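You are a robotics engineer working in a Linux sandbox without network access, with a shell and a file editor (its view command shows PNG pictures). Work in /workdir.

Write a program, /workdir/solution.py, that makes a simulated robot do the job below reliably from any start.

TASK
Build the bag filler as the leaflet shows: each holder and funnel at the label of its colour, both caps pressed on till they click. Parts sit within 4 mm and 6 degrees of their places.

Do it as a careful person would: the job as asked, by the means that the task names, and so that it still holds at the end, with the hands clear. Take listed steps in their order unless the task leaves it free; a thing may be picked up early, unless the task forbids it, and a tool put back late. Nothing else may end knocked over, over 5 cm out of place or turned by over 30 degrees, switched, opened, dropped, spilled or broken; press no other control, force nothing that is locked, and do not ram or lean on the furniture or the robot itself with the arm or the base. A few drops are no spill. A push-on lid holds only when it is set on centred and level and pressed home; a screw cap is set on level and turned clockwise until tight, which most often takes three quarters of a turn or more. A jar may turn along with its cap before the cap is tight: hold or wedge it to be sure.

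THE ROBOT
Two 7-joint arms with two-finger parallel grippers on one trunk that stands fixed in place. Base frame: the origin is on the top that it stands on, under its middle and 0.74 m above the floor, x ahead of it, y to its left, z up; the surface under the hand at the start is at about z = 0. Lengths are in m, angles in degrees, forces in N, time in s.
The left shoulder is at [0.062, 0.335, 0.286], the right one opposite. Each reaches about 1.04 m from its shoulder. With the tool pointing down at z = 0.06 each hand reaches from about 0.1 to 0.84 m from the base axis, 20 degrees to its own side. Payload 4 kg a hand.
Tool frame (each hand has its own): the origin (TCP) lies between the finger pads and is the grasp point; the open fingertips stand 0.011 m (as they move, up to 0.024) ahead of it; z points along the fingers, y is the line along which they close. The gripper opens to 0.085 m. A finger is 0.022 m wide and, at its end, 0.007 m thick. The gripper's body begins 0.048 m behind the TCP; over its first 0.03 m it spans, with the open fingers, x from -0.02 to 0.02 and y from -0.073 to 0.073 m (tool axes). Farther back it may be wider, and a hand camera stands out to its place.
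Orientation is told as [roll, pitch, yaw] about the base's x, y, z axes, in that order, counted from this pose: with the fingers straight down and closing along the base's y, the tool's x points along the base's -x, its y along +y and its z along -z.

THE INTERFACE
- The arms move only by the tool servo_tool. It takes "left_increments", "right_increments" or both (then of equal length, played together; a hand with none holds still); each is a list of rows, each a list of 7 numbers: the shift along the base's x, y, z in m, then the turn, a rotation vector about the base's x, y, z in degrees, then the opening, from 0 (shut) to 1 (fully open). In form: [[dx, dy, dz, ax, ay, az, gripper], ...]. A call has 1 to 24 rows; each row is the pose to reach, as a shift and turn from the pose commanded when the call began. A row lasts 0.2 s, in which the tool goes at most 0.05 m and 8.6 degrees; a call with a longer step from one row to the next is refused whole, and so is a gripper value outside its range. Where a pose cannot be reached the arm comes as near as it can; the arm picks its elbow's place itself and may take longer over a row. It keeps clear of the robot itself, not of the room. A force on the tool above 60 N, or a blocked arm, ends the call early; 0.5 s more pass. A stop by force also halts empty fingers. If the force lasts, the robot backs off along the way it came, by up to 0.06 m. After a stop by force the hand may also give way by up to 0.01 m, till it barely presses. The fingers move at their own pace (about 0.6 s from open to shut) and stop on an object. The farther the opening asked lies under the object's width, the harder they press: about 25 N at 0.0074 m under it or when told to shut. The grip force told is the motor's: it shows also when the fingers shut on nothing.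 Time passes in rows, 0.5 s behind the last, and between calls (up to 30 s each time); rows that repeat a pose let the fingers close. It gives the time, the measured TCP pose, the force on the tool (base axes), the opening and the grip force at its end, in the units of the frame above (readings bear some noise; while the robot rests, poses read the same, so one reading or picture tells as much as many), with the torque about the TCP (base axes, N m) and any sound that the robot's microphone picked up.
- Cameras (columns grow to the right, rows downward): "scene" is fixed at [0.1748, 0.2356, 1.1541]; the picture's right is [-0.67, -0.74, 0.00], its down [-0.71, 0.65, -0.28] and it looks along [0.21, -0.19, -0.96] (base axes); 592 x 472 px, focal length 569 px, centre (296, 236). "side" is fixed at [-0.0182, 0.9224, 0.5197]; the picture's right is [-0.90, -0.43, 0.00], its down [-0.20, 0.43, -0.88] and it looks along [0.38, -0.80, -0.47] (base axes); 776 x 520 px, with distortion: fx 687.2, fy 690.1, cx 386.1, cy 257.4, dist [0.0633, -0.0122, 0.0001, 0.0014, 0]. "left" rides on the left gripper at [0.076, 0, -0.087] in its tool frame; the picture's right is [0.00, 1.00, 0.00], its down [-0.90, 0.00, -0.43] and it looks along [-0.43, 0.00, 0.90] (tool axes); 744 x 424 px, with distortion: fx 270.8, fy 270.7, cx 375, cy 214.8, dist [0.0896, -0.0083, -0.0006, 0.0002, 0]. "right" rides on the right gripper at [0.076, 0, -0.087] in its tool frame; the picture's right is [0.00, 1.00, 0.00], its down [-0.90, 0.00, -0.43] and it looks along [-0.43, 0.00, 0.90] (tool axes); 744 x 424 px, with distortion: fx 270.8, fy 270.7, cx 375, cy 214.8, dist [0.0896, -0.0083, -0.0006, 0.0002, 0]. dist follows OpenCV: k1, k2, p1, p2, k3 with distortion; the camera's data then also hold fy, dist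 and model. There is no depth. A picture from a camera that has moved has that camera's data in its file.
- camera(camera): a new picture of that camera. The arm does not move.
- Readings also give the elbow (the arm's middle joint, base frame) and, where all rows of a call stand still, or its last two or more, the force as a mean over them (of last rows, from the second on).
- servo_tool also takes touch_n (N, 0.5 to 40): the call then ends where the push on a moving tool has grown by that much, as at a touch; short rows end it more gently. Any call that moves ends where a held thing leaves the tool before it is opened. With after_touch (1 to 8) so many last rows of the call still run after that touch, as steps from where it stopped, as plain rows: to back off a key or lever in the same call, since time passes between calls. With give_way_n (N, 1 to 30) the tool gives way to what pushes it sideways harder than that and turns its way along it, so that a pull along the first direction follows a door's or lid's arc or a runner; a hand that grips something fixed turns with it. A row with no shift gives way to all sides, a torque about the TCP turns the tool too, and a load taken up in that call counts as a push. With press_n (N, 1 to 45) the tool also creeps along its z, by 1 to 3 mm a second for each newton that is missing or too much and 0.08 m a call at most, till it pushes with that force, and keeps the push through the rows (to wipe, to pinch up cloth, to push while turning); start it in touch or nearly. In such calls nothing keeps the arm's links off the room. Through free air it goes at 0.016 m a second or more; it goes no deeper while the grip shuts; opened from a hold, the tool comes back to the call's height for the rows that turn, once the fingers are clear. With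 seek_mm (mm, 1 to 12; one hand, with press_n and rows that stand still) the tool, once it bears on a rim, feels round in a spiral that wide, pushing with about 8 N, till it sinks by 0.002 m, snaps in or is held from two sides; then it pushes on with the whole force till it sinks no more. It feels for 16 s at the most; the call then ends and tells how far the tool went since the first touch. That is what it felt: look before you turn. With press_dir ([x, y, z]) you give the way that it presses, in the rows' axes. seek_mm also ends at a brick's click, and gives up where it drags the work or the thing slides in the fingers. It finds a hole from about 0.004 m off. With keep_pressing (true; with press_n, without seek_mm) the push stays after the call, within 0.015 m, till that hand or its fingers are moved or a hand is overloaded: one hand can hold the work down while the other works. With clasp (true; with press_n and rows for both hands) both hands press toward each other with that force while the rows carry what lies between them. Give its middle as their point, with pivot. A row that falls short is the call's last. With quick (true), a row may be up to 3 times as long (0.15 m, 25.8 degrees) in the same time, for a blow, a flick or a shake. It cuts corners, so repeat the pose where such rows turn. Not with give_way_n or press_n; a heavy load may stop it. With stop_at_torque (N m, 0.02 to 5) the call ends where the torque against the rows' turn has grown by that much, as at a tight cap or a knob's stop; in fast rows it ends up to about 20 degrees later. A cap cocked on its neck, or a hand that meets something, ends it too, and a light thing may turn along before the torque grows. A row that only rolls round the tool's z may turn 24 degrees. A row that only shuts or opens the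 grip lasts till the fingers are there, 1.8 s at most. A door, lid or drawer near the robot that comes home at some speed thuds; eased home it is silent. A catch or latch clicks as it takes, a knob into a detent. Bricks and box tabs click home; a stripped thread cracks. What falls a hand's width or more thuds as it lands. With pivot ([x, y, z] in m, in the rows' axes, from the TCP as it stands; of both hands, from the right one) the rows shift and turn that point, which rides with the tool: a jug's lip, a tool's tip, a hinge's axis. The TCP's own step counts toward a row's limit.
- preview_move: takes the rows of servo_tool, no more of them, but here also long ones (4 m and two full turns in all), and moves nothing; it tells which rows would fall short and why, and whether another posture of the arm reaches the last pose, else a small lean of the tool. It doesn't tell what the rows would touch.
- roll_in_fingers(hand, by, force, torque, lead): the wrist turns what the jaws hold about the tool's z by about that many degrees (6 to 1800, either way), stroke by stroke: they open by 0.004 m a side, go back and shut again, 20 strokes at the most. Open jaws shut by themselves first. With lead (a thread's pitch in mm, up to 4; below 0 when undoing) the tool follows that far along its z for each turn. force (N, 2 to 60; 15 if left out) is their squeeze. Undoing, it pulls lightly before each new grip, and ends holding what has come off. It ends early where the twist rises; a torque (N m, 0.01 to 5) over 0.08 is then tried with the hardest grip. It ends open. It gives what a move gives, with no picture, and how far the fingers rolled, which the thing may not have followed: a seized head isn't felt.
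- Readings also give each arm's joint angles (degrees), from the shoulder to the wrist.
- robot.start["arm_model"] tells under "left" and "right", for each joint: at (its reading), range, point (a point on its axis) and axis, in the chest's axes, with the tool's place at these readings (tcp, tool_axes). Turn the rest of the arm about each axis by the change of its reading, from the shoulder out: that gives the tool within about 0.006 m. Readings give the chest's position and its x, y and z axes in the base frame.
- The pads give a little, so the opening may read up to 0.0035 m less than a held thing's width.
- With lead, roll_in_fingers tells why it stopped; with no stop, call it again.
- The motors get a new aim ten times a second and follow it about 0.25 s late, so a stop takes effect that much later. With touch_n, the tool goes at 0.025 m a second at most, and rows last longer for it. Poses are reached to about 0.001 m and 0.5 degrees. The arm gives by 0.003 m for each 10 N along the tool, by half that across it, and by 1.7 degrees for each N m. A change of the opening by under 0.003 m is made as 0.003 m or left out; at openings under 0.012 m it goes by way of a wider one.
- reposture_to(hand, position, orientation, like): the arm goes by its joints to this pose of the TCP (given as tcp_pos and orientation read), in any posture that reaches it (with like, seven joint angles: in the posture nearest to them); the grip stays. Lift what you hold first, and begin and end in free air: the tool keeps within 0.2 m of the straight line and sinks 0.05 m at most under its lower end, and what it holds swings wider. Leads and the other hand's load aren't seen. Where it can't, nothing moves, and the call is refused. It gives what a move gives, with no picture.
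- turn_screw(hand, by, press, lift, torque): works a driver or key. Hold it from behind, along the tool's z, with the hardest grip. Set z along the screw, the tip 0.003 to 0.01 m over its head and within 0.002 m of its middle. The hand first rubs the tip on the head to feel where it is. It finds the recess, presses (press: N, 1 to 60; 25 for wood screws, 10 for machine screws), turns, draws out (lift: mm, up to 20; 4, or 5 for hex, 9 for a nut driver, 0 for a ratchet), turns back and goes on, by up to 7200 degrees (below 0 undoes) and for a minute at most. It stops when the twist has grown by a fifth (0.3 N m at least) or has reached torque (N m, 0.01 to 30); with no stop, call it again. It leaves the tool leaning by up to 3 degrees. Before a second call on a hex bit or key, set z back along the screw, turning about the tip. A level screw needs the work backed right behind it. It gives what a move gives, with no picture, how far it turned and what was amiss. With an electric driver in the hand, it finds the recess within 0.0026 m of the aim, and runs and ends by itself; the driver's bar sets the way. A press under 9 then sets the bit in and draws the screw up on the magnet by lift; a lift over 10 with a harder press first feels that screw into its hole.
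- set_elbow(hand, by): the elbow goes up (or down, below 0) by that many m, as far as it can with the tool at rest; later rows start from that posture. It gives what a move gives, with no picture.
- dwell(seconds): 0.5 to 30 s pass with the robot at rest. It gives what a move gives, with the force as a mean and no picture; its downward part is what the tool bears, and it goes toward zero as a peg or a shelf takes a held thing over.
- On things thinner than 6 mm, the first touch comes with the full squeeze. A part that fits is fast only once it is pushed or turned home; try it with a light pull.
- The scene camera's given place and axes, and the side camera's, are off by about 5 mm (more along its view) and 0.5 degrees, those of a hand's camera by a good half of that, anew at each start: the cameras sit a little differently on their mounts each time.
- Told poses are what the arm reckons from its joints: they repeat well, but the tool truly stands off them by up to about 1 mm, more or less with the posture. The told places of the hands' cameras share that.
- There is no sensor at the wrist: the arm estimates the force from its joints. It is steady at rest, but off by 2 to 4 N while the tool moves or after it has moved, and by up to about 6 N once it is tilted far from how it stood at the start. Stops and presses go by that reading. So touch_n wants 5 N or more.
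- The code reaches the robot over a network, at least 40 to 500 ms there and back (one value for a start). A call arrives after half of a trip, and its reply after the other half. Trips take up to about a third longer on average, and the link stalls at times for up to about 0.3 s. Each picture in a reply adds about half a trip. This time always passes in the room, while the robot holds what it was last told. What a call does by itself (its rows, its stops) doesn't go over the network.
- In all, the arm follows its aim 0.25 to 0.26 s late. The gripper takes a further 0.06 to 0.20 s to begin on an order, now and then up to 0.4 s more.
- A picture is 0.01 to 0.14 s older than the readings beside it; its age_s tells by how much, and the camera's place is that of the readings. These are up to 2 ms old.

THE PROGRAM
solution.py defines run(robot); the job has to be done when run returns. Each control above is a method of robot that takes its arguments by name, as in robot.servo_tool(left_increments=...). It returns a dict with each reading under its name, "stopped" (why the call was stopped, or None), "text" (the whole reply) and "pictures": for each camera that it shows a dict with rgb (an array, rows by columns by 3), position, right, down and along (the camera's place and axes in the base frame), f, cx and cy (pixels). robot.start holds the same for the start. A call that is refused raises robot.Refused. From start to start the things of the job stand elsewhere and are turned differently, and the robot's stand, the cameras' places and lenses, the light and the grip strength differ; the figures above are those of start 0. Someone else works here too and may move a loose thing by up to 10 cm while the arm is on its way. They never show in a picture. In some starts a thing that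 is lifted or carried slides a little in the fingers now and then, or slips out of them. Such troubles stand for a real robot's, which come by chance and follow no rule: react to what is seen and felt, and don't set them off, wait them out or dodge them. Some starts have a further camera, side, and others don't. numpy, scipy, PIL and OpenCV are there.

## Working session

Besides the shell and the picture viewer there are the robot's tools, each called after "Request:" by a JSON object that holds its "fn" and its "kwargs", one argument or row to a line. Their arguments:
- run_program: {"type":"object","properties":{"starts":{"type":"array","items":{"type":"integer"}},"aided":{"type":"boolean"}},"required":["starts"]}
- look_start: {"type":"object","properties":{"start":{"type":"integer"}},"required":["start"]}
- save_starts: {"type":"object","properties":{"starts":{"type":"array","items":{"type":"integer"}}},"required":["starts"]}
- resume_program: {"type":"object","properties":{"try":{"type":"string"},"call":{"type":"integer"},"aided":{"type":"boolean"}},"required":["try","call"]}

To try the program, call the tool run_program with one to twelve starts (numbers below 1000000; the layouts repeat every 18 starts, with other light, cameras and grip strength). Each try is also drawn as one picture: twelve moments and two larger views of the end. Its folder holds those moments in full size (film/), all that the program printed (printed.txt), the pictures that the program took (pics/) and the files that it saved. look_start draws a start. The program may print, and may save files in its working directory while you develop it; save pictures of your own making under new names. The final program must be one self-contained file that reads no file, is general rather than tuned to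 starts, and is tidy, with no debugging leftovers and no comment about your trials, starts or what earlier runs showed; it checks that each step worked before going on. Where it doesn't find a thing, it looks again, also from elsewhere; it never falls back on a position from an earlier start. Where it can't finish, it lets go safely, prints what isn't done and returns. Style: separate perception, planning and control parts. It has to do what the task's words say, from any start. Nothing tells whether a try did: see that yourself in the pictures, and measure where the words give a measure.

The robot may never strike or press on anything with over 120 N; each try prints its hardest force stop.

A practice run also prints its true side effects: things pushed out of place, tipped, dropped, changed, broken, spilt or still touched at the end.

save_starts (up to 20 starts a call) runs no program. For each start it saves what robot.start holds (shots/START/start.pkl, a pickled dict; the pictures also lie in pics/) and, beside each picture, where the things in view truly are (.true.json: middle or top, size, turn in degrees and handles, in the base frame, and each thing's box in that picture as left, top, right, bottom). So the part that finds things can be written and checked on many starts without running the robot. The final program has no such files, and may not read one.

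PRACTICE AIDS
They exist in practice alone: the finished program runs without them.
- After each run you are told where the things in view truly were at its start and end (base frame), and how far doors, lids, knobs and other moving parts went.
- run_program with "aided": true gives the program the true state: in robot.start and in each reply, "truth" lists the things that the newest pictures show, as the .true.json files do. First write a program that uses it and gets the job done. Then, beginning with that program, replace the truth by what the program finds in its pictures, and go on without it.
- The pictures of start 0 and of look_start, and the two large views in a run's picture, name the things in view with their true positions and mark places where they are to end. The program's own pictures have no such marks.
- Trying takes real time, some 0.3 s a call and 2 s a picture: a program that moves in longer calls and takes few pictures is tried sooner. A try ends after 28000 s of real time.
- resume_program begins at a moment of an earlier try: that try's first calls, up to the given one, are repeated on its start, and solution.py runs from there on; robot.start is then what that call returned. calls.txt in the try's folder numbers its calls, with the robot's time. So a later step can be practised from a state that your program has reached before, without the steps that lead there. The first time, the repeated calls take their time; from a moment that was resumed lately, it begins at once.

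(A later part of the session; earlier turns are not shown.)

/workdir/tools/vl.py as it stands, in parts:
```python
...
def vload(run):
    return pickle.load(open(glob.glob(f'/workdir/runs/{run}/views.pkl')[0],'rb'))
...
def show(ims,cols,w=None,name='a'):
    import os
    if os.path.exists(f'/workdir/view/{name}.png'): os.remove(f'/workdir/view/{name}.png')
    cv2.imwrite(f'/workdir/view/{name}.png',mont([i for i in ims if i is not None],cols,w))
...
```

```bash
cd /workdir; grep -n -E "SETBACK|REVISE|IDENT|PLAN|REVIEW|NOTICE" runs/032_start65/log.txt | tail -22 | cut -c1-330; cat runs/032_start65/printed.txt; ls runs/032_start65 runs/032_start65/film; cat src/28_find.py
```

```text
281:REVISE 4 views cpu 1 gone [] new [] missing []
282:REVIEW upright 0.8/0 sup 0.82 err[0.8, 0.4, 0.6] tilt 0.2/0 dyaw -0.5
283:REVIEW upright 0.8/0 sup 0.82 err[0.3, -0.2, -0.3] tilt 0.4/0 dyaw 0.7
284:PLAN call 229  deck [0.334 0.309 0.021] -> deck left grip 0 tilts 0/0 cpu 0 MB 352 real 433
312:SETBACK the deck has slipped out of the left hand
326:REVIEW holder 0.3/1 sup 0.21 err[-0.1, 0.4, 0.2] tilt 0.7/0 dyaw -1.0
327:REVISE 3 views cpu 101 gone ['holder', 'upright'] new [('holder', [0.055, 0.157, 0.076], 0.0, 'err[-312.8, 29.0, 31.6] tilt 85.7/0 dyaw 78.9', np.True_)] missing ['upright', 'deck']
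339:IDENT holder False 4 views [0.055 0.157 0.076] sup 0.00 err[-312.8, 28.9, 32.0] tilt 109.9/0 dyaw -9.6 cpu 12
340:REVIEW holder 0.4/1 sup 0.41 err[-0.1, 0.6, 0.3] tilt 0.7/0 dyaw -0.8
341:REVISE 7 views cpu 163 gone [] new [] missing ['holder', 'upright', 'deck']
385:REVIEW holder 0.4/1 sup 0.30 err[-0.1, 0.4, 0.4] tilt 0.8/0 dyaw -0.9
386:REVISE 25 views cpu 174 gone [] new [('deck', [0.405, 0.041, 0.098], 0.69, 'err[0.2, 0.2, 0.4] tilt 14.2/14 dyaw 0.0', True), ('upright', [0.355, -0.086, 0.078], 0.44, 'err[0.5, -0.4, 2.0] tilt 0.0/3 dyaw -1.6', np.True_), ('holder', [0.358, -0.031, 0.045], 0.6, 'err[-0.3, 0.4, 0.6] tilt 0.0/0 dyaw -0.6', True)] missing []
404:IDENT deck True 4 views [0.405 0.041 0.099] sup 0.76 err[0.0, 0.2, 0.7] tilt 14.2/14 dyaw -0.0 cpu 0
420:IDENT upright False 4 views [ 0.354 -0.086  0.078] sup 0.38 err[0.3, 0.0, 2.0] tilt 0.0/3 dyaw -0.9 cpu 1
432:IDENT holder True 4 views [ 0.358 -0.032  0.044] sup 0.67 err[0.2, -0.5, -0.5] tilt 0.0/0 dyaw 0.3 cpu 3
433:REVISE 37 views cpu 81 gone [] new [] missing ['upright']
478:REVISE 55 views cpu 183 gone [] new [] missing ['upright']
524:REVISE 58 views cpu 69 gone [] new [('upright', [0.014, 0.73, 0.09], 0.34, 'err[-357.0, 543.6, 13.6] tilt 111.9/0 dyaw 67.8', True)] missing []
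535:IDENT upright False 4 views [0.003 0.753 0.105] sup 0.14 err[-367.8, 567.4, 29.1] tilt 90.1/0 dyaw 12.2 cpu 112
536:REVISE 62 views cpu 92 gone [] new [('upright', [0.134, -0.008, 0.183], 0.66, 'err[-220.5, 77.6, 107.2] tilt 103.0/3 dyaw 35.1', True)] missing []
551:IDENT upright False 4 views [ 0.133 -0.009  0.184] sup 0.00 err[-220.7, 77.5, 107.8] tilt 102.2/3 dyaw 36.8 cpu 96
552:REVISE 66 views cpu 269 gone [] new [] missing ['upright']
Setback: the deck has slipped out of the left hand.
Giving up: the upright is nowhere to be seen.
Not in place: green holder, second upright, deck, first cap, second cap, red funnel, yellow funnel, green funnel, stopper of the red funnel, stopper of the yellow funnel, stopper of the green funnel.
calls 472 views 144 cpu 1497 real 2305 MB 604
runs/032_start65:
calls.txt
film
film.png
log.txt
pics
printed.txt
solution.py
views.pkl

runs/032_start65/film:
00_0s.png
01_30s.png
02_69s.png
03_129s.png
04_190s.png
05_242s.png
06_348s.png
07_433s.png
08_542s.png
09_749s.png
10_1025s.png
11_1182s.png


# ======================================================================================================
# Perception: finding things
# ======================================================================================================

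TABLE_XS, TABLE_YS = np.arange(-0.06, 0.74, 0.004), np.arange(-0.72, 0.96, 0.004)
ANY_HEIGHTS, SIGHT = np.arange(0.015, 0.2, 0.014), 0.5
LIKELY, SURE = 0.42, 0.6


def nearest_views(views, point, count, size=0.03):
    """The views that show the place best: near ones, the newest first among equals, from differing sides."""
    probes = point + size * np.array([X, -X, Y, -Y, 0 * Z])
    rays = np.reshape([view.eye - point for view in views], (-1, 3))
    merits = np.array([view.lookup(view.open_pixels, probes)[1].mean() for view in views]) ** 2
    distances = np.linalg.norm(rays, axis=1)
    merits *= (distances < SIGHT + size) / np.maximum(distances, 0.15) ** 2 * np.linspace(0.95, 1, len(views))
    chosen = []
    while len(chosen) < count and merits.max(initial=0) > 1:
        best = np.argmax(merits)
        chosen.append(views[best])
        merits *= 1 - np.exp((unit(rays) @ unit(rays[best]) - 1) / 0.03) * 0.8
        merits[best] = 0
    return chosen


def peaks(scores, spacing, least):
    """Indices of the local maxima, the highest first."""
    tops = np.argwhere((scores == ndimage.maximum_filter(scores, spacing)) & (scores > least))
    return [tuple(index) for index in tops[np.argsort(-scores[tuple(tops.T)])]]


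def edge_evidence(thing, views, others=()):
    """How much of the thing's edges the views bear out, and how much they should show."""
    earned = possible = 0.0
    for sighting in sightings(thing, views, others):
        weights = np.where(sighting.rim, 1, 0.4) * min(1, 200 / len(sighting)) ** 0.5
        earned, possible = earned + weights @ sighting.agreement(), possible + weights.sum()
    return earned, possible


def in_sight(points, view, thing, others):
    """Which of a thing's points the view shows, past the gripper and the other things."""
    shown = sample(view.open_pixels, view.project(points)) > 0
    for other in others:
        shown &= other is thing or other.kind in BOARDS or ~other.hides(view.eye, points)
    return shown


def material_share(thing, views, others=()):
    """How much of the thing shows its material, from 0 to 1. In a shadow, white may show as black."""
    core, shares = carry(thing.pose, thing.shape.core), []
    for view in views:
        values = view.material_at(thing.colour, core)[0]
        values += view.material_at("black", core)[0] if thing.colour == "white" else 0
        shares += list(values[in_sight(core, view, thing, others)])
    return np.sum(shares) / (len(shares) + 1)


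def mouth_evidence(thing, views, others=()):
    """Above zero where the views show the thing's open end as patchy, below zero where it is as even as a wall."""
    mouth, evidence = carry(thing.pose, thing.kind.mouth), 0.0
    for view in views:
        shown = in_sight(mouth, view, thing, others)
        if shown.mean() > 0.5:
            facing = unit(view.eye - mouth.mean(0)) @ unit(mouth.mean(0) - thing.middle)
            patchiness = np.log(view.lookup(view.rgb, mouth[shown])[0].max(1) + 8.0).std()
            evidence += ramp(facing, 0.25, 0.6) * (patchiness - 0.3)
    return evidence


def support(thing, views, others=(), known=False):
    """How well the views bear the thing out, from 0 to 1, by its edges and its material.
    For a thing that is known to be about there, clear edges make up for a material that the light has changed."""
    earned, possible = edge_evidence(thing, views, others)
    share = earned / (possible + 3)
    material = ramp(material_share(thing, views, others), 0, 0.3) if thing.colour else 1
    return max(share * material, (share - 0.2) * known)


def merit(thing, views, others=(), upright_first=False):
    """How many edges the thing explains, less a toll for all that it should show."""
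    earned, possible = edge_evidence(thing, views, others)
    return earned * (1 + upright_first * np.interp(thing.pose[2, 2], (-1, 0, 1), (-0.12, 0, 0.04))) - 0.35 * possible


def likeliest(things, views, others=(), upright_first=False):
    return max(things, key=lambda thing: merit(thing, views, others, upright_first))


def right_way_round(thing, views, belief, others):
    """The thing itself, or the thing flipped if the views show its open end elsewhere."""
    def worth(way):
        return merit(way, views, others) + 200 * mouth_evidence(way, views, others) + 8 * (way is thing)

    if not thing.kind.flips:
        return thing
    return max([thing] + [fit(way, views, belief, others) for way in thing.flipped()], key=worth)


def flat_guesses(kind, height, views, count=3):
    """Poses at which the outline of a flat thing's top, at that height, lies on edges; the best first."""
    ground = ground_grid(TABLE_XS, TABLE_YS, height)
    evidence, counts = np.zeros((DIRECTIONS, *ground.shape[:2]), np.float32), np.full(ground.shape[:2], 0.3, np.float32)
    for view in views:
        pixels = view.project(ground)
        shown = (sample(view.open_pixels, pixels) > 0) & (np.linalg.norm(ground - view.eye, axis=2) < SIGHT)
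        along_x, along_y = (slope[shown] for slope in np.gradient(pixels, axis=(0, 1)))
        for index, angle in enumerate(np.pi * np.arange(DIRECTIONS) / DIRECTIONS):
            normals = (np.cos(angle) * along_y - np.sin(angle) * along_x)[:, ::-1] * [1, -1]
            evidence[index][shown] += layer_values(view, direction_of(normals), pixels[shown])
        counts += shown
    border = int(np.linalg.norm(kind.shape.high[:2]) / 0.004) + 2
    evidence = np.pad((evidence / counts).astype(np.uint16), ((0, 0), (border, border), (border, border)))
    top = kind.shape.bodies[0].rings[-1, 0]
    rim = np.flatnonzero((np.abs(kind.shape.points[:, 2] - top) < 1e-4) & (kind.shape.printed | kind.shape.creased))
    rim, yaws = rim[::len(rim) // 120 + 1], np.arange(0, kind.period, 1.5)
    scores = np.zeros((len(yaws), *counts.shape), np.uint16)
    for score, yaw in zip(scores, yaws):
        cells = np.round(carry(turn(Z, yaw), kind.shape.points[rim]) / 0.004).astype(int) + border
        for (row, column, _), index in zip(cells, direction_of(carry(turn(Z, yaw + 90), kind.shape.tangents[rim]))):
            score += evidence[index, row:row + len(TABLE_XS), column:column + len(TABLE_YS)]
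    best = scores.max(0)
    return [shift(TABLE_XS[row], TABLE_YS[column], height - top) @ turn(Z, yaws[scores[:, row, column].argmax()])
            for row, column in peaks(best, 9, 0.6 * best.max())[:count]]


def layer_values(view, layers, pixels):
    """For each pixel place, the value in its own layer of the view."""
    rows, columns = view.rgb.shape[:2]
    stacked = np.stack([pixels[..., 0], np.clip(pixels[..., 1], 0, rows - 1) + layers * rows], -1)
    return sample(view.layers.reshape(-1, columns), stacked)


def unexplained_pixels(view, known):
    """A mask of the pixels that show neither the gripper nor a known thing that stands up from the table."""
    mask = view.open_pixels.copy()
    for thing in known:
        pixels = view.project(carry(thing.pose, thing.shape.points[::3]))
        pixels = pixels[view.framed(pixels, -150)]
        if thing.kind not in (*BOARDS, BASE, DECK) and len(pixels) > 2:
            cv2.fillConvexPoly(mask, cv2.convexHull(pixels.astype(np.int32)), 0)
    return cv2.erode(mask, np.ones((3, 3)))


def material_places(kind, material, heights, views, known, room):
    """Places where the views agree on the material and no known thing accounts for it; the best first."""
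    found, masks = [], [unexplained_pixels(view, known) for view in views]
    for height in heights:
        ground = ground_grid(TABLE_XS, TABLE_YS, height)
        sums, counts = np.zeros(ground.shape[:2]), np.full(ground.shape[:2], 0.5)
        for view, mask in zip(views, masks):
            pixels = view.project(ground)
            shown = (sample(mask, pixels) > 0) & (np.linalg.norm(ground - view.eye, axis=2) < SIGHT)
            sums += sample(view.layers[DIRECTIONS + MATERIALS.index(material)], pixels) / 255 * shown
            counts += shown
        shares = ramp(sums / counts, 0.2, 1) * room.has_table_at(ground)
        spread = np.clip(kind.shape.high[0] / 0.007, 1.5, 3)
        scores = ndimage.gaussian_filter(shares, spread) - 0.8 * ndimage.gaussian_filter(shares, 4 * spread)
        found += [(scores[index], ground[index]) for index in peaks(scores, 7, 0.04)]
    places = []
    for _, place in sorted(found, key=itemgetter(0), reverse=True):
        if all(np.linalg.norm((place - other) * [1, 1, 0.25]) > 0.018 for other in places):
            places.append(place)
    return places


def accounts_for(thing, place):
    """Whether the place lies in the thing or, if that is the leaflet, behind it."""
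    local = carry(inverse(thing.pose), place)
    if thing.kind is LEAFLET:
        local[2] = max(local[2], 0)
    return thing.kind not in BOARDS and ((local > thing.shape.low - 0.004) & (local < thing.shape.high + 0.004)).all()


def scan(thing, views, shifts):
    """The best of the shifts for a thing whose turn is about right, and its score."""
    scores, weight = np.zeros(len(shifts)), 0.3
    core = carry(thing.pose, thing.shape.core[::2])
    for sighting in sightings(thing, views, gap=5.0, least=5):
        view, normals = sighting.view, sighting.in_picture()[1]
        places, layers = carry(sighting.thing.pose, sighting.points), direction_of(normals)
        weights = np.where(sighting.rim, 1, 0.4)
        weights /= weights.sum()
        if thing.colour:
            places = np.vstack([places, core])
            layers = np.r_[layers, [DIRECTIONS + MATERIALS.index(thing.colour)] * len(core)]
            weights = np.r_[weights, [0.4 / len(core)] * len(core)]
        moved = view.project(places + 0.001 * np.vstack([np.zeros(3), np.eye(3)])[:, None]).astype(np.float32)
        pixels = moved[0] + np.tensordot(shifts.astype(np.float32) * 1000, moved[1:] - moved[0], 1)
        scores, weight = scores + layer_values(view, layers, pixels) @ weights / 255, weight + 1
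    return scores.max() / weight, shift(*shifts[scores.argmax()]) @ thing.pose


def floor_heights(place, known):
    """The heights at which something near the place may stand: the table's, a board's, or either."""
    beyond = min([np.max(np.abs(carry(inverse(board.pose), place)[:2]) - board.shape.high[:2])
                  for board in known if board.kind in BOARDS], default=0.0)
    return [height for height, possible in ((0.0, beyond > -0.02), (BOARD_TOP, beyond < 0.03)) if possible]


def resting_guesses(kind, place, heights):
    """The poses in which a thing of the kind may rest with its middle or, lying long, either end over the place."""
    for tip in kind.tips:
        standing = abs(tip[2, 2]) > 0.9
        yaws = np.arange(0, kind.period or 1, 12) if standing else np.arange(0, 360, 15)
        offsets = (0,) if standing or kind.may_lean else (-0.02, 0.02)
        for yaw, offset, height in itertools.product(yaws, offsets, heights):
            yield shift(*place[:2], height) @ turn(Z, yaw) @ shift(*offset * tip[:2, 2]) @ kind.shape.resting(tip)


def tumbled_guesses(kind, place):
    """Poses of a thing of the kind, turned in every way, with its middle or, if it is long, either end at the place."""
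    for tilt, spin in itertools.product(range(0, 91 if kind.flips else 181, 18), range(0, kind.period or 1, 22)):
        yaws = np.linspace(0, 360, int(20 * np.sin(np.radians(tilt))) + 1, endpoint=False)
        for yaw, offset in itertools.product(yaws, (0,) if kind.may_lean else (-0.018, 0.018)):
            yield shift(*place) @ turn(Z, yaw) @ turn(Y, tilt) @ turn(Z, spin) @ shift(*offset * Z - kind.shape.middle)


def leaned(thing, views):
    """The thing, tipped step by step for as long as it then fits the views better."""
    shifts = cube_of_shifts(0.002, 0.002)
    score, pose = scan(thing, views, shifts)
    for degrees in (9, 9, 5):
        tipped = [thing.at(pose).turned(degrees * axis) for axis in np.vstack([np.eye(3), -np.eye(3)])]
        score, pose = max([(score, pose)] + [scan(other, views, shifts) for other in tipped], key=itemgetter(0))
    return thing.at(pose)


def promising(things, views, shifts, count):
    """The best few of many guesses for one thing, each shifted to where it fits best, and each pointing its own way."""
    rough, chosen = sorted((scan(thing, views, shifts) for thing in things), key=itemgetter(0), reverse=True), []
    for score, pose in rough:
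        if len(chosen) < count and score > max(0.75 * rough[0][0], 0.3) and all(
                angle_between(pose[:3, 2], other.pose[:3, 2]) > 25 for other in chosen):
            chosen.append(things[0].at(pose))
    return chosen


def resting_near(kind, colour, place, views, known, reach=0.024):
    """Poses in which the views may show a thing of that kind near the place, on the table or a board."""
    guesses = [Thing(kind, pose, colour) for pose in resting_guesses(kind, place, floor_heights(place, known))]
    things = promising(guesses, views[:4], square_of_shifts(X, Y, reach, 0.003), 6)
    things += [leaned(thing, views[:4]) for thing in things if kind.may_lean and thing.pose[2, 2] > -0.5]
    return [fit(thing, views, others=known) for thing in things]


def tumbled_near(kind, colour, place, views, known):
    """Poses in which the views may show a thing of that kind near the place, whatever holds it up."""
    guesses = [Thing(kind, pose, colour) for pose in tumbled_guesses(kind, place)]
    things = [leaned(thing, views[:4]) for thing in promising(guesses, views[:4], cube_of_shifts(0.0175, 0.0035), 8)]
    return [fit(way, views, others=known, reaches=WIDE) for thing in things for way in (thing, *thing.flipped())]


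def find_loose(kind, colour, count, views, known, room, anyhow=False):
    """Up to that many things of a kind that are not among the known ones; if asked, also ones that have tumbled."""
    found = []
    searches = [(resting_near, kind.seen_at, 4 * count + 3), (tumbled_near, ANY_HEIGHTS, 3)]
    for poses_near, heights, tries in searches[:1 + anyhow]:
        for place in material_places(kind, colour, heights, views, known, room):
            sure = [thing for score, thing in found if score > SURE]
            if len(sure) >= count or not tries:
                break
            if not any(accounts_for(thing, place) for thing in known + sure):
                tries, near = tries - 1, nearest_views(views, place, 6)
                things = near and poses_near(kind, colour, place, near, known + sure)
                thing = things and likeliest(things, near, known + sure, upright_first=True)
                if thing and room.has_table_at(thing.middle) \
                        and not any(accounts_for(other, thing.middle) for other in known + sure):
                    found.append((support(thing, near, known + sure), thing))
                    thing.doubted = found[-1][0] < SURE or poses_near is tumbled_near
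    things = []
    for score, thing in sorted(found, key=itemgetter(0), reverse=True):
        if score > LIKELY and not any(accounts_for(other, thing.middle) for other in things):
            things.append(thing)
    return things[:count]


def find_leaflet(views, room):
    """The leaflet, which leans against the back wall."""
    leaning = turn(Z, -90) @ LEAFLET.shape.resting(LEAFLET.tips[0])
    shifts, things = square_of_shifts(X, Y, 0.015, 0.003), []
    for y in np.arange(-0.2, 0.45, 0.025):
        thing = Thing(LEAFLET, shift(room.back - 0.1, y) @ leaning)
        things.append(thing.at(scan(thing, views, shifts)[1]))
    return fit(likeliest(things, views), views, FLAT)


def label_colours(base, views):
    """The colours of the base's labels, in the order of its stations, and how clearly they show, from 0 to 1."""
    patch = square_of_shifts(3 * X, Y, 0.008, 0.002)
    points = carry(base.pose, [label.middle + label.rings[0, 0] * Z + patch for label in LABELS])
    shares = {}
    for colour in COLOURS:
        values, shown = np.array([view.material_at(colour, points) for view in views]).swapaxes(0, 1)
        shares[colour] = (values * shown).sum((0, 2)) / (shown.sum((0, 2)) + 1)
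    return max(((np.mean([shares[colour][station] for station, colour in enumerate(order)]), order)
                for order in itertools.permutations(COLOURS)), key=itemgetter(0))


def find_base(views):
    """The base, told from other outlines by its labels; None if it doesn't show."""
    guesses = [Thing(BASE, pose @ turn(Z, yaw)) for pose in flat_guesses(BASE, 0.026, views) for yaw in (0, 180)]
    clearness = [label_colours(guess, views)[0] for guess in guesses]
    if max(clearness, default=0) < 0.3:
        return None
    pose = fit(guesses[np.argmax(clearness)], views, FLAT, reaches=WIDE).pose
    return Thing(BASE, shift(*pose[:2, 3]) @ turn(Z, heading(pose[:, 0])))


def find_boards(views, known):
    """The boards on which the parts are laid out. Their outlines are alike, so they are chosen as a pair."""
    guesses = [[fit(Thing(kind, pose), views, FLAT, known) for pose in flat_guesses(kind, BOARD_TOP, views, 5)]
               for kind in BOARDS]
    merits = {board: merit(board, views, known) for board in itertools.chain(*guesses)}
    pairs = [(a, b) for a, b in itertools.product(*guesses) if np.linalg.norm(a.middle - b.middle) > 0.25]
    return max(pairs, key=lambda pair: merits[pair[0]] + merits[pair[1]], default=())


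def straight_edges(view):
    """The long straight edges in a view, each as the pair of rays to its ends."""
    intrinsics = np.column_stack([np.diag([*view.focal, 0])[:, :2], [*view.centre, 1]])
    grey = cv2.undistort(cv2.cvtColor(view.rgb, cv2.COLOR_RGB2GRAY), intrinsics, np.asarray(view.lens))
    found = cv2.createLineSegmentDetector().detect(grey)[0]
    ends = np.reshape([] if found is None else found, (-1, 2, 2))
    ends = ends[np.linalg.norm(ends[:, 0] - ends[:, 1], axis=1) > 50]
    return np.insert((ends - view.centre) / view.focal, 2, 1, axis=2) @ view.pose[:3, :3].T


def crossed_edges(views):
    """The lines in the room, as pairs of ends, where a straight edge of one view may be one of another."""
    lines, edges = [np.zeros((0, 2, 3))], {view: straight_edges(view) for view in views}
    for first, second in itertools.permutations(views, 2):
        planes = unit(np.cross(edges[second][:, 0], edges[second][:, 1]))
        slopes = np.einsum("aei,bi->abe", edges[first], planes)
        depths = (planes @ (second.eye - first.eye))[:, None] / np.where(slopes == 0, 1e-9, slopes)
        ends = first.eye + depths[..., None] * edges[first][:, None]
        near = np.linalg.norm(ends[:, :, None] - np.array([first.eye, second.eye])[:, None], axis=-1) < SIGHT
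        sound = (np.abs(slopes) > 0.1) & (depths > 0) & (np.abs(ends[..., 2] - 0.08) < 0.085) & near.all(2)
        lines.append(ends[sound.all(2)])
    return np.vstack(lines)


def unexplained_lines(views, known, room, count):
    """Long straight edges in the room that the views agree on and no known thing accounts for; the best first."""
    lines = crossed_edges(views)
    lengths = np.linalg.norm(lines[:, 1] - lines[:, 0], axis=1)
    lines = lines[(lengths > 0.06) & (lengths < 0.32) & room.has_table_at(lines.mean(1))]
    points = np.linspace(lines[:, 0], lines[:, 1], 12, axis=1)
    depths = np.max([thing.shape.depth(carry(inverse(thing.pose), points)) for thing in known], axis=0)
    points = points[(depths > -0.002).mean(1) < 0.4]
    lengths = np.linalg.norm(points[:, -1] - points[:, 0], axis=1)
    sums, counts = np.zeros(len(points)), np.full(len(points), 18.0)
    for view in views:
        pixels = view.project(points)
        shown = (sample(view.open_pixels, pixels) > 0) & (np.linalg.norm(points - view.eye, axis=2) < SIGHT)
        normals = np.gradient(pixels, axis=1)[..., ::-1] * [1, -1]
        sums, counts = sums + (layer_values(view, direction_of(normals), pixels) * shown).sum(1), counts + shown.sum(1)
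    chosen = []
    for line in points[np.argsort(-sums / counts * lengths ** 0.25)[:400]]:
        asides = (np.linalg.norm(np.cross(line - other[0], unit(other[-1] - other[0])), axis=1) for other in chosen)
        if len(chosen) < count and all(aside.max() > 0.012 for aside in asides):
            chosen.append(line)
    return chosen


def decks_along(line, views):
    """The poses that fit the views best for a deck that has one of its long upper edges on the line."""
    along = unit(line[-1] - line[0])
    across = unit(np.cross(Z, along))
    on_line = frame(along, across, np.cross(along, across), line.mean(0))
    play = max(DECK.shape.high[0] - np.linalg.norm(line[-1] - line[0]) / 2, 0) + 0.006
    slides, shifts = np.arange(0.02 - play, 0.02 + play, 0.04), np.arange(-0.02, 0.021, 0.002)[:, None] * along
    guesses = [Thing(DECK, on_line @ turn(X, roll) @ shift(slide, side * DECK.shape.high[1], -DECK.shape.high[2]))
               for side in (-1, 1) for roll in range(-84, 85, 12) for slide in slides]
    scanned = sorted((scan(guess, views, shifts) for guess in guesses), key=itemgetter(0))
    return [Thing(DECK, pose) for _, pose in scanned[-2:]]


def find_deck(views, known, room, anyhow=False):
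    """The deck, on its risers or wherever else it lies flat or, if asked, leans; None if it doesn't show."""
    def near(deck):
        return nearest_views(views, deck.middle, 6, 0.1)

    def best(guesses):
        decks = [fit(deck, near(deck), others=known, reaches=WIDE) for deck in guesses]
        decks = [deck for deck in decks if support(deck, near(deck), known) > LIKELY and room.has_table_at(deck.middle)
                 and not any(accounts_for(thing, deck.middle) for thing in known)]
        return sorted(decks, key=lambda deck: merit(deck, near(deck), known))[-1:]

    decks = best(Thing(DECK, pose) for height in DECK.seen_at for pose in flat_guesses(DECK, height, views))
    if anyhow and not any(support(deck, near(deck), known) > SURE for deck in decks):
        decks = best(decks + [deck for line in unexplained_lines(views, known, room, 8)
                              for deck in decks_along(line, nearest_views(views, line.mean(0), 3, 0.1))])
        for deck in decks:
            deck.doubted = True
    return next(iter(decks), None)


def landmark_equations(thing, view, others, reach):
    """For a thing that the view shows well near its pose: its edges' misses in pixels, their weights, and how they
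    depend on the thing's pose, on the camera's and on the joints' angles. None if it doesn't show well."""
    if np.linalg.norm(thing.middle - view.eye) > SIGHT or len(Sighting(view, thing, others)) < 40:
        return None
    seen = fit(thing.at(scan(thing, [view], square_of_shifts(X, Y, reach, 0.0015))[1]), [view], ROUGHLY_FLAT, others)
    if support(seen, [view], others) < 0.55:
        return None
    sighting = Sighting(view, seen, others)
    misses, weights, slopes, places = sighting.equations(2)
    _, (pivots,), (axes,) = view.calibration.arm.chain(view.posture)
    return (misses + (slopes * (places - carry(thing.pose, sighting.points))).sum(1),
            weights * min(1, 60 / len(sighting)) ** 0.5, moments(slopes, places, thing.pose[:3, 3]),
            -moments(slopes, places, view.eye) @ np.kron(np.eye(2), view.pose[:3, :3]),
            -np.column_stack([moments(slopes, places, pivot)[:, 3:] @ axis for pivot, axis in zip(pivots, axes)]))


def stands_flat(thing):
    """Whether the thing stands upright on the table or a board."""
    return thing.pose[2, 2] > 0.9999 and min(abs(thing.pose[2, 3] - height) for height in (0, BOARD_TOP)) < 0.0002


def calibrate(things, views, reaches):
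    """Moves the things and sets the arms' errors till all views, each a little off by itself, agree on the things."""
    arms = list(dict.fromkeys(view.calibration for view in views))
    rests = [thing.pose for thing in things]
    beliefs = {**{thing: FLAT if stands_flat(thing) else LOOSE for thing in things},
               **dict.fromkeys(arms, ARM_BELIEF), **dict.fromkeys(views, VIEW_BELIEF)}
    ends = np.cumsum([len(belief) for belief in beliefs.values()])
    spans = dict(zip(beliefs, map(slice, [0, *ends], ends)))
    for reach in reaches:
        offsets = [step_between(rest, thing.pose) for rest, thing in zip(rests, things)] + [arm.errors for arm in arms]
        matrix = block_diag(*beliefs.values())
        vector = -matrix @ np.concatenate([*offsets, np.zeros(6 * len(views))])
        for thing, view in itertools.product(things, views):
            equations = landmark_equations(thing, view, [other for other in things if other is not thing], reach)
            if equations:
                misses, weights, by_thing, by_camera, by_joints = equations
                rows, columns = np.hstack([by_thing, by_camera, by_camera, by_joints]), \
                    np.r_[spans[thing], spans[view], spans[view.calibration]]
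                matrix[np.ix_(columns, columns)] += (rows.T * weights) @ rows
                vector[columns] += (rows.T * weights) @ misses
        steps = np.linalg.solve(matrix, vector)
        for thing in things:
            thing.pose = nudged(thing.pose, steps[spans[thing]])
        for arm in arms:
            arm.errors = arm.errors + steps[spans[arm]]
        for view in views:
            view.correct()
```

```bash
cd /workdir; export OMP_NUM_THREADS=1; sed -n 296,328p runs/032_start65/log.txt | cut -c1-170; grep -n "LOOK" runs/032_start65/log.txt | sed -n 55,95p | awk '{printf "%s:%s%s:%s ", $2,$4,$6,$7}'; cat > tools/t_b.py <<'E'
from vl import *
E=vload('032_start65')
import sys
idx=[k for k,e in enumerate(E) if e['n']>250][:3]
print(idx)
ims=[cv2.imdecode(E[k]['pic']['rgb'],1)[:,:,::-1] for k in idx]
up=[k for k,e in enumerate(E) if k>idx[-1]][26:29]
print(up)
ims+=[cv2.imdecode(E[k]['pic']['rgb'],1)[:,:,::-1] for k in up]
show([np.ascontiguousarray(i) for i in ims],2)
E
cd tools; python3 t_b.py
```

```text
   239 servo l 2  t526 [333.3, 308.8, 32.5] F [-0.5, 3.5, 3.3] w 58.1  
   240 servo l 5 {'touch_n': 12.0} t528 [333.4, 308.9, 44.6] F [-1.1, 1.8, 0.5] w 58.1  
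   241 servo l 3  t529 [333.9, 308.8, 71.9] F [0.1, -0.7, -0.5] w 58.1  
      lowered mean z 161 -> 149 30 36
   242 servo l 21  t535 [334.3, 117.7, 184.2] F [-1.1, 0.7, -0.4] w 58.1  
   243 repos l 0  t537 [293.1, 53.4, 189.9] F [-2.2, 1.9, 0.3] w 58.1  
   244 LOOK l view 61 _lined_up
      inhand deck 0.72 moved [0.5, -0.0, -5.9] 0.1 err[0.6, 0.2, 0.9] tilt 0.4/0 dyaw -0.4
      followed base 0.69 moved [0.5, 0.1, -0.0] 0.2 err[1.2, 0.2, 1.2] tilt 0.1/0 dyaw -0.6
      lowered mean z 276 -> 201 33 58
   245 servo l 7  t542 [279.9, 101.0, 221.0] F [-2.1, 2.4, 0.1] w 58.1  
   246 repos l 0  t545 [280.0, 101.0, 221.1] F [-2.6, 1.9, 2.4] w 58.1  
   247 servo l 11  t548 [363.2, 49.6, 195.7] F [-0.6, 1.3, 0.8] w 58.1  
   248 LOOK l view 62 _lined_up
      inhand deck 0.77 moved [0.6, -0.1, -5.9] 0.1 err[0.8, 0.5, 0.6] tilt 0.3/0 dyaw 0.2
   249 servo l 3  t550 [362.9, 49.9, 174.2] F [-1.5, 0.4, 3.1] w 49.2 the held thing left the tool 
SETBACK the deck has slipped out of the left hand
   250 servo l 4  t552 [359.9, 39.6, 164.3] F [-1.7, 4.3, 10.8] w 50.8  
   251 repos l 0  t553 [359.3, 34.4, 163.0] F [3.6, 5.0, 19.2] w 53.1  
   252 servo l 2  t554 [360.3, 34.0, 161.6] F [5.8, 6.6, 35.8] w 54.5  
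   253 repos l 0  t556 [358.4, 34.9, 159.8] F [2.1, 4.0, 11.9] w 62.4  
   254 servo l 2  t557 [352.5, 33.5, 149.1] F [0.6, 1.7, 8.9] w 52.5  
   255 repos l 0  t558 [354.2, 33.9, 155.0] F [0.1, 0.8, 5.9] w 58.7 the held thing left the tool 
   256 LOOK l view 63 views_from
   257 servo l 14  t562 [375.9, 38.5, 151.5] F [-3.0, 0.6, 1.0] w 49.5  
   258 LOOK l view 64 views_from
   259 servo l 14  t566 [376.9, 59.8, 151.9] F [-0.5, -1.8, 0.5] w 49.5  
   260 LOOK l view 65 views_from
      followed holder 0.22 moved [-0.3, -0.9, 0.0] 0.4 err[-0.1, -0.5, 0.2] tilt 0.2/0 dyaw -1.0
      followed upright 0.12 moved [0.3, -0.0, -0.0] 0.4 err[0.9, -2.6, 0.2] tilt 0.1/3 dyaw -1.1
REVIEW holder 0.3/1 sup 0.21 err[-0.1, 0.4, 0.2] tilt 0.7/0 dyaw -1.0
REVISE 3 views cpu 101 gone ['holder', 'upright'] new [('holder', [0.055, 0.157, 0.076], 0.0, 'err[-312.8, 29.0, 31.6] tilt 85.7/0 dyaw 78.9', np.True_)] missing ['uprigh
   261 servo l 6  t598 [305.5, 79.6, 214.5] F [-0.3, -1.1, -1.2] w 49.5  
214:l54:confirm 218:l55:views_from 220:l56:views_from 227:r57:views_from 229:r58:views_from 235:l59:take 238:l60:_grasp 244:l61:_lined_up 248:l62:_lined_up 256:l63:views_from 258:l64:views_from 260:l65:views_from 265:l66:views_from 267:l67:views_from 269:l68:views_from 271:l69:views_from 274:r70:views_from 276:r71:views_from 278:r72:views_from 280:r73:views_from 282:r74:views_from 284:r75:views_from 286:r76:views_from 288:r77:views_from 290:r78:views_from 294:l79:views_from 296:l80:views_from 298:l81:views_from 300:l82:views_from 302:l83:views_from 306:l84:views_from 310:l85:views_from 312:l86:views_from 314:l87:views_from 324:l88:views_from 326:l89:views_from 328:l90:views_from 330:l91:views_from 335:r92:views_from 337:r93:views_from 343:r94:views_from [63, 64, 65]
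[92, 93, 94]
```

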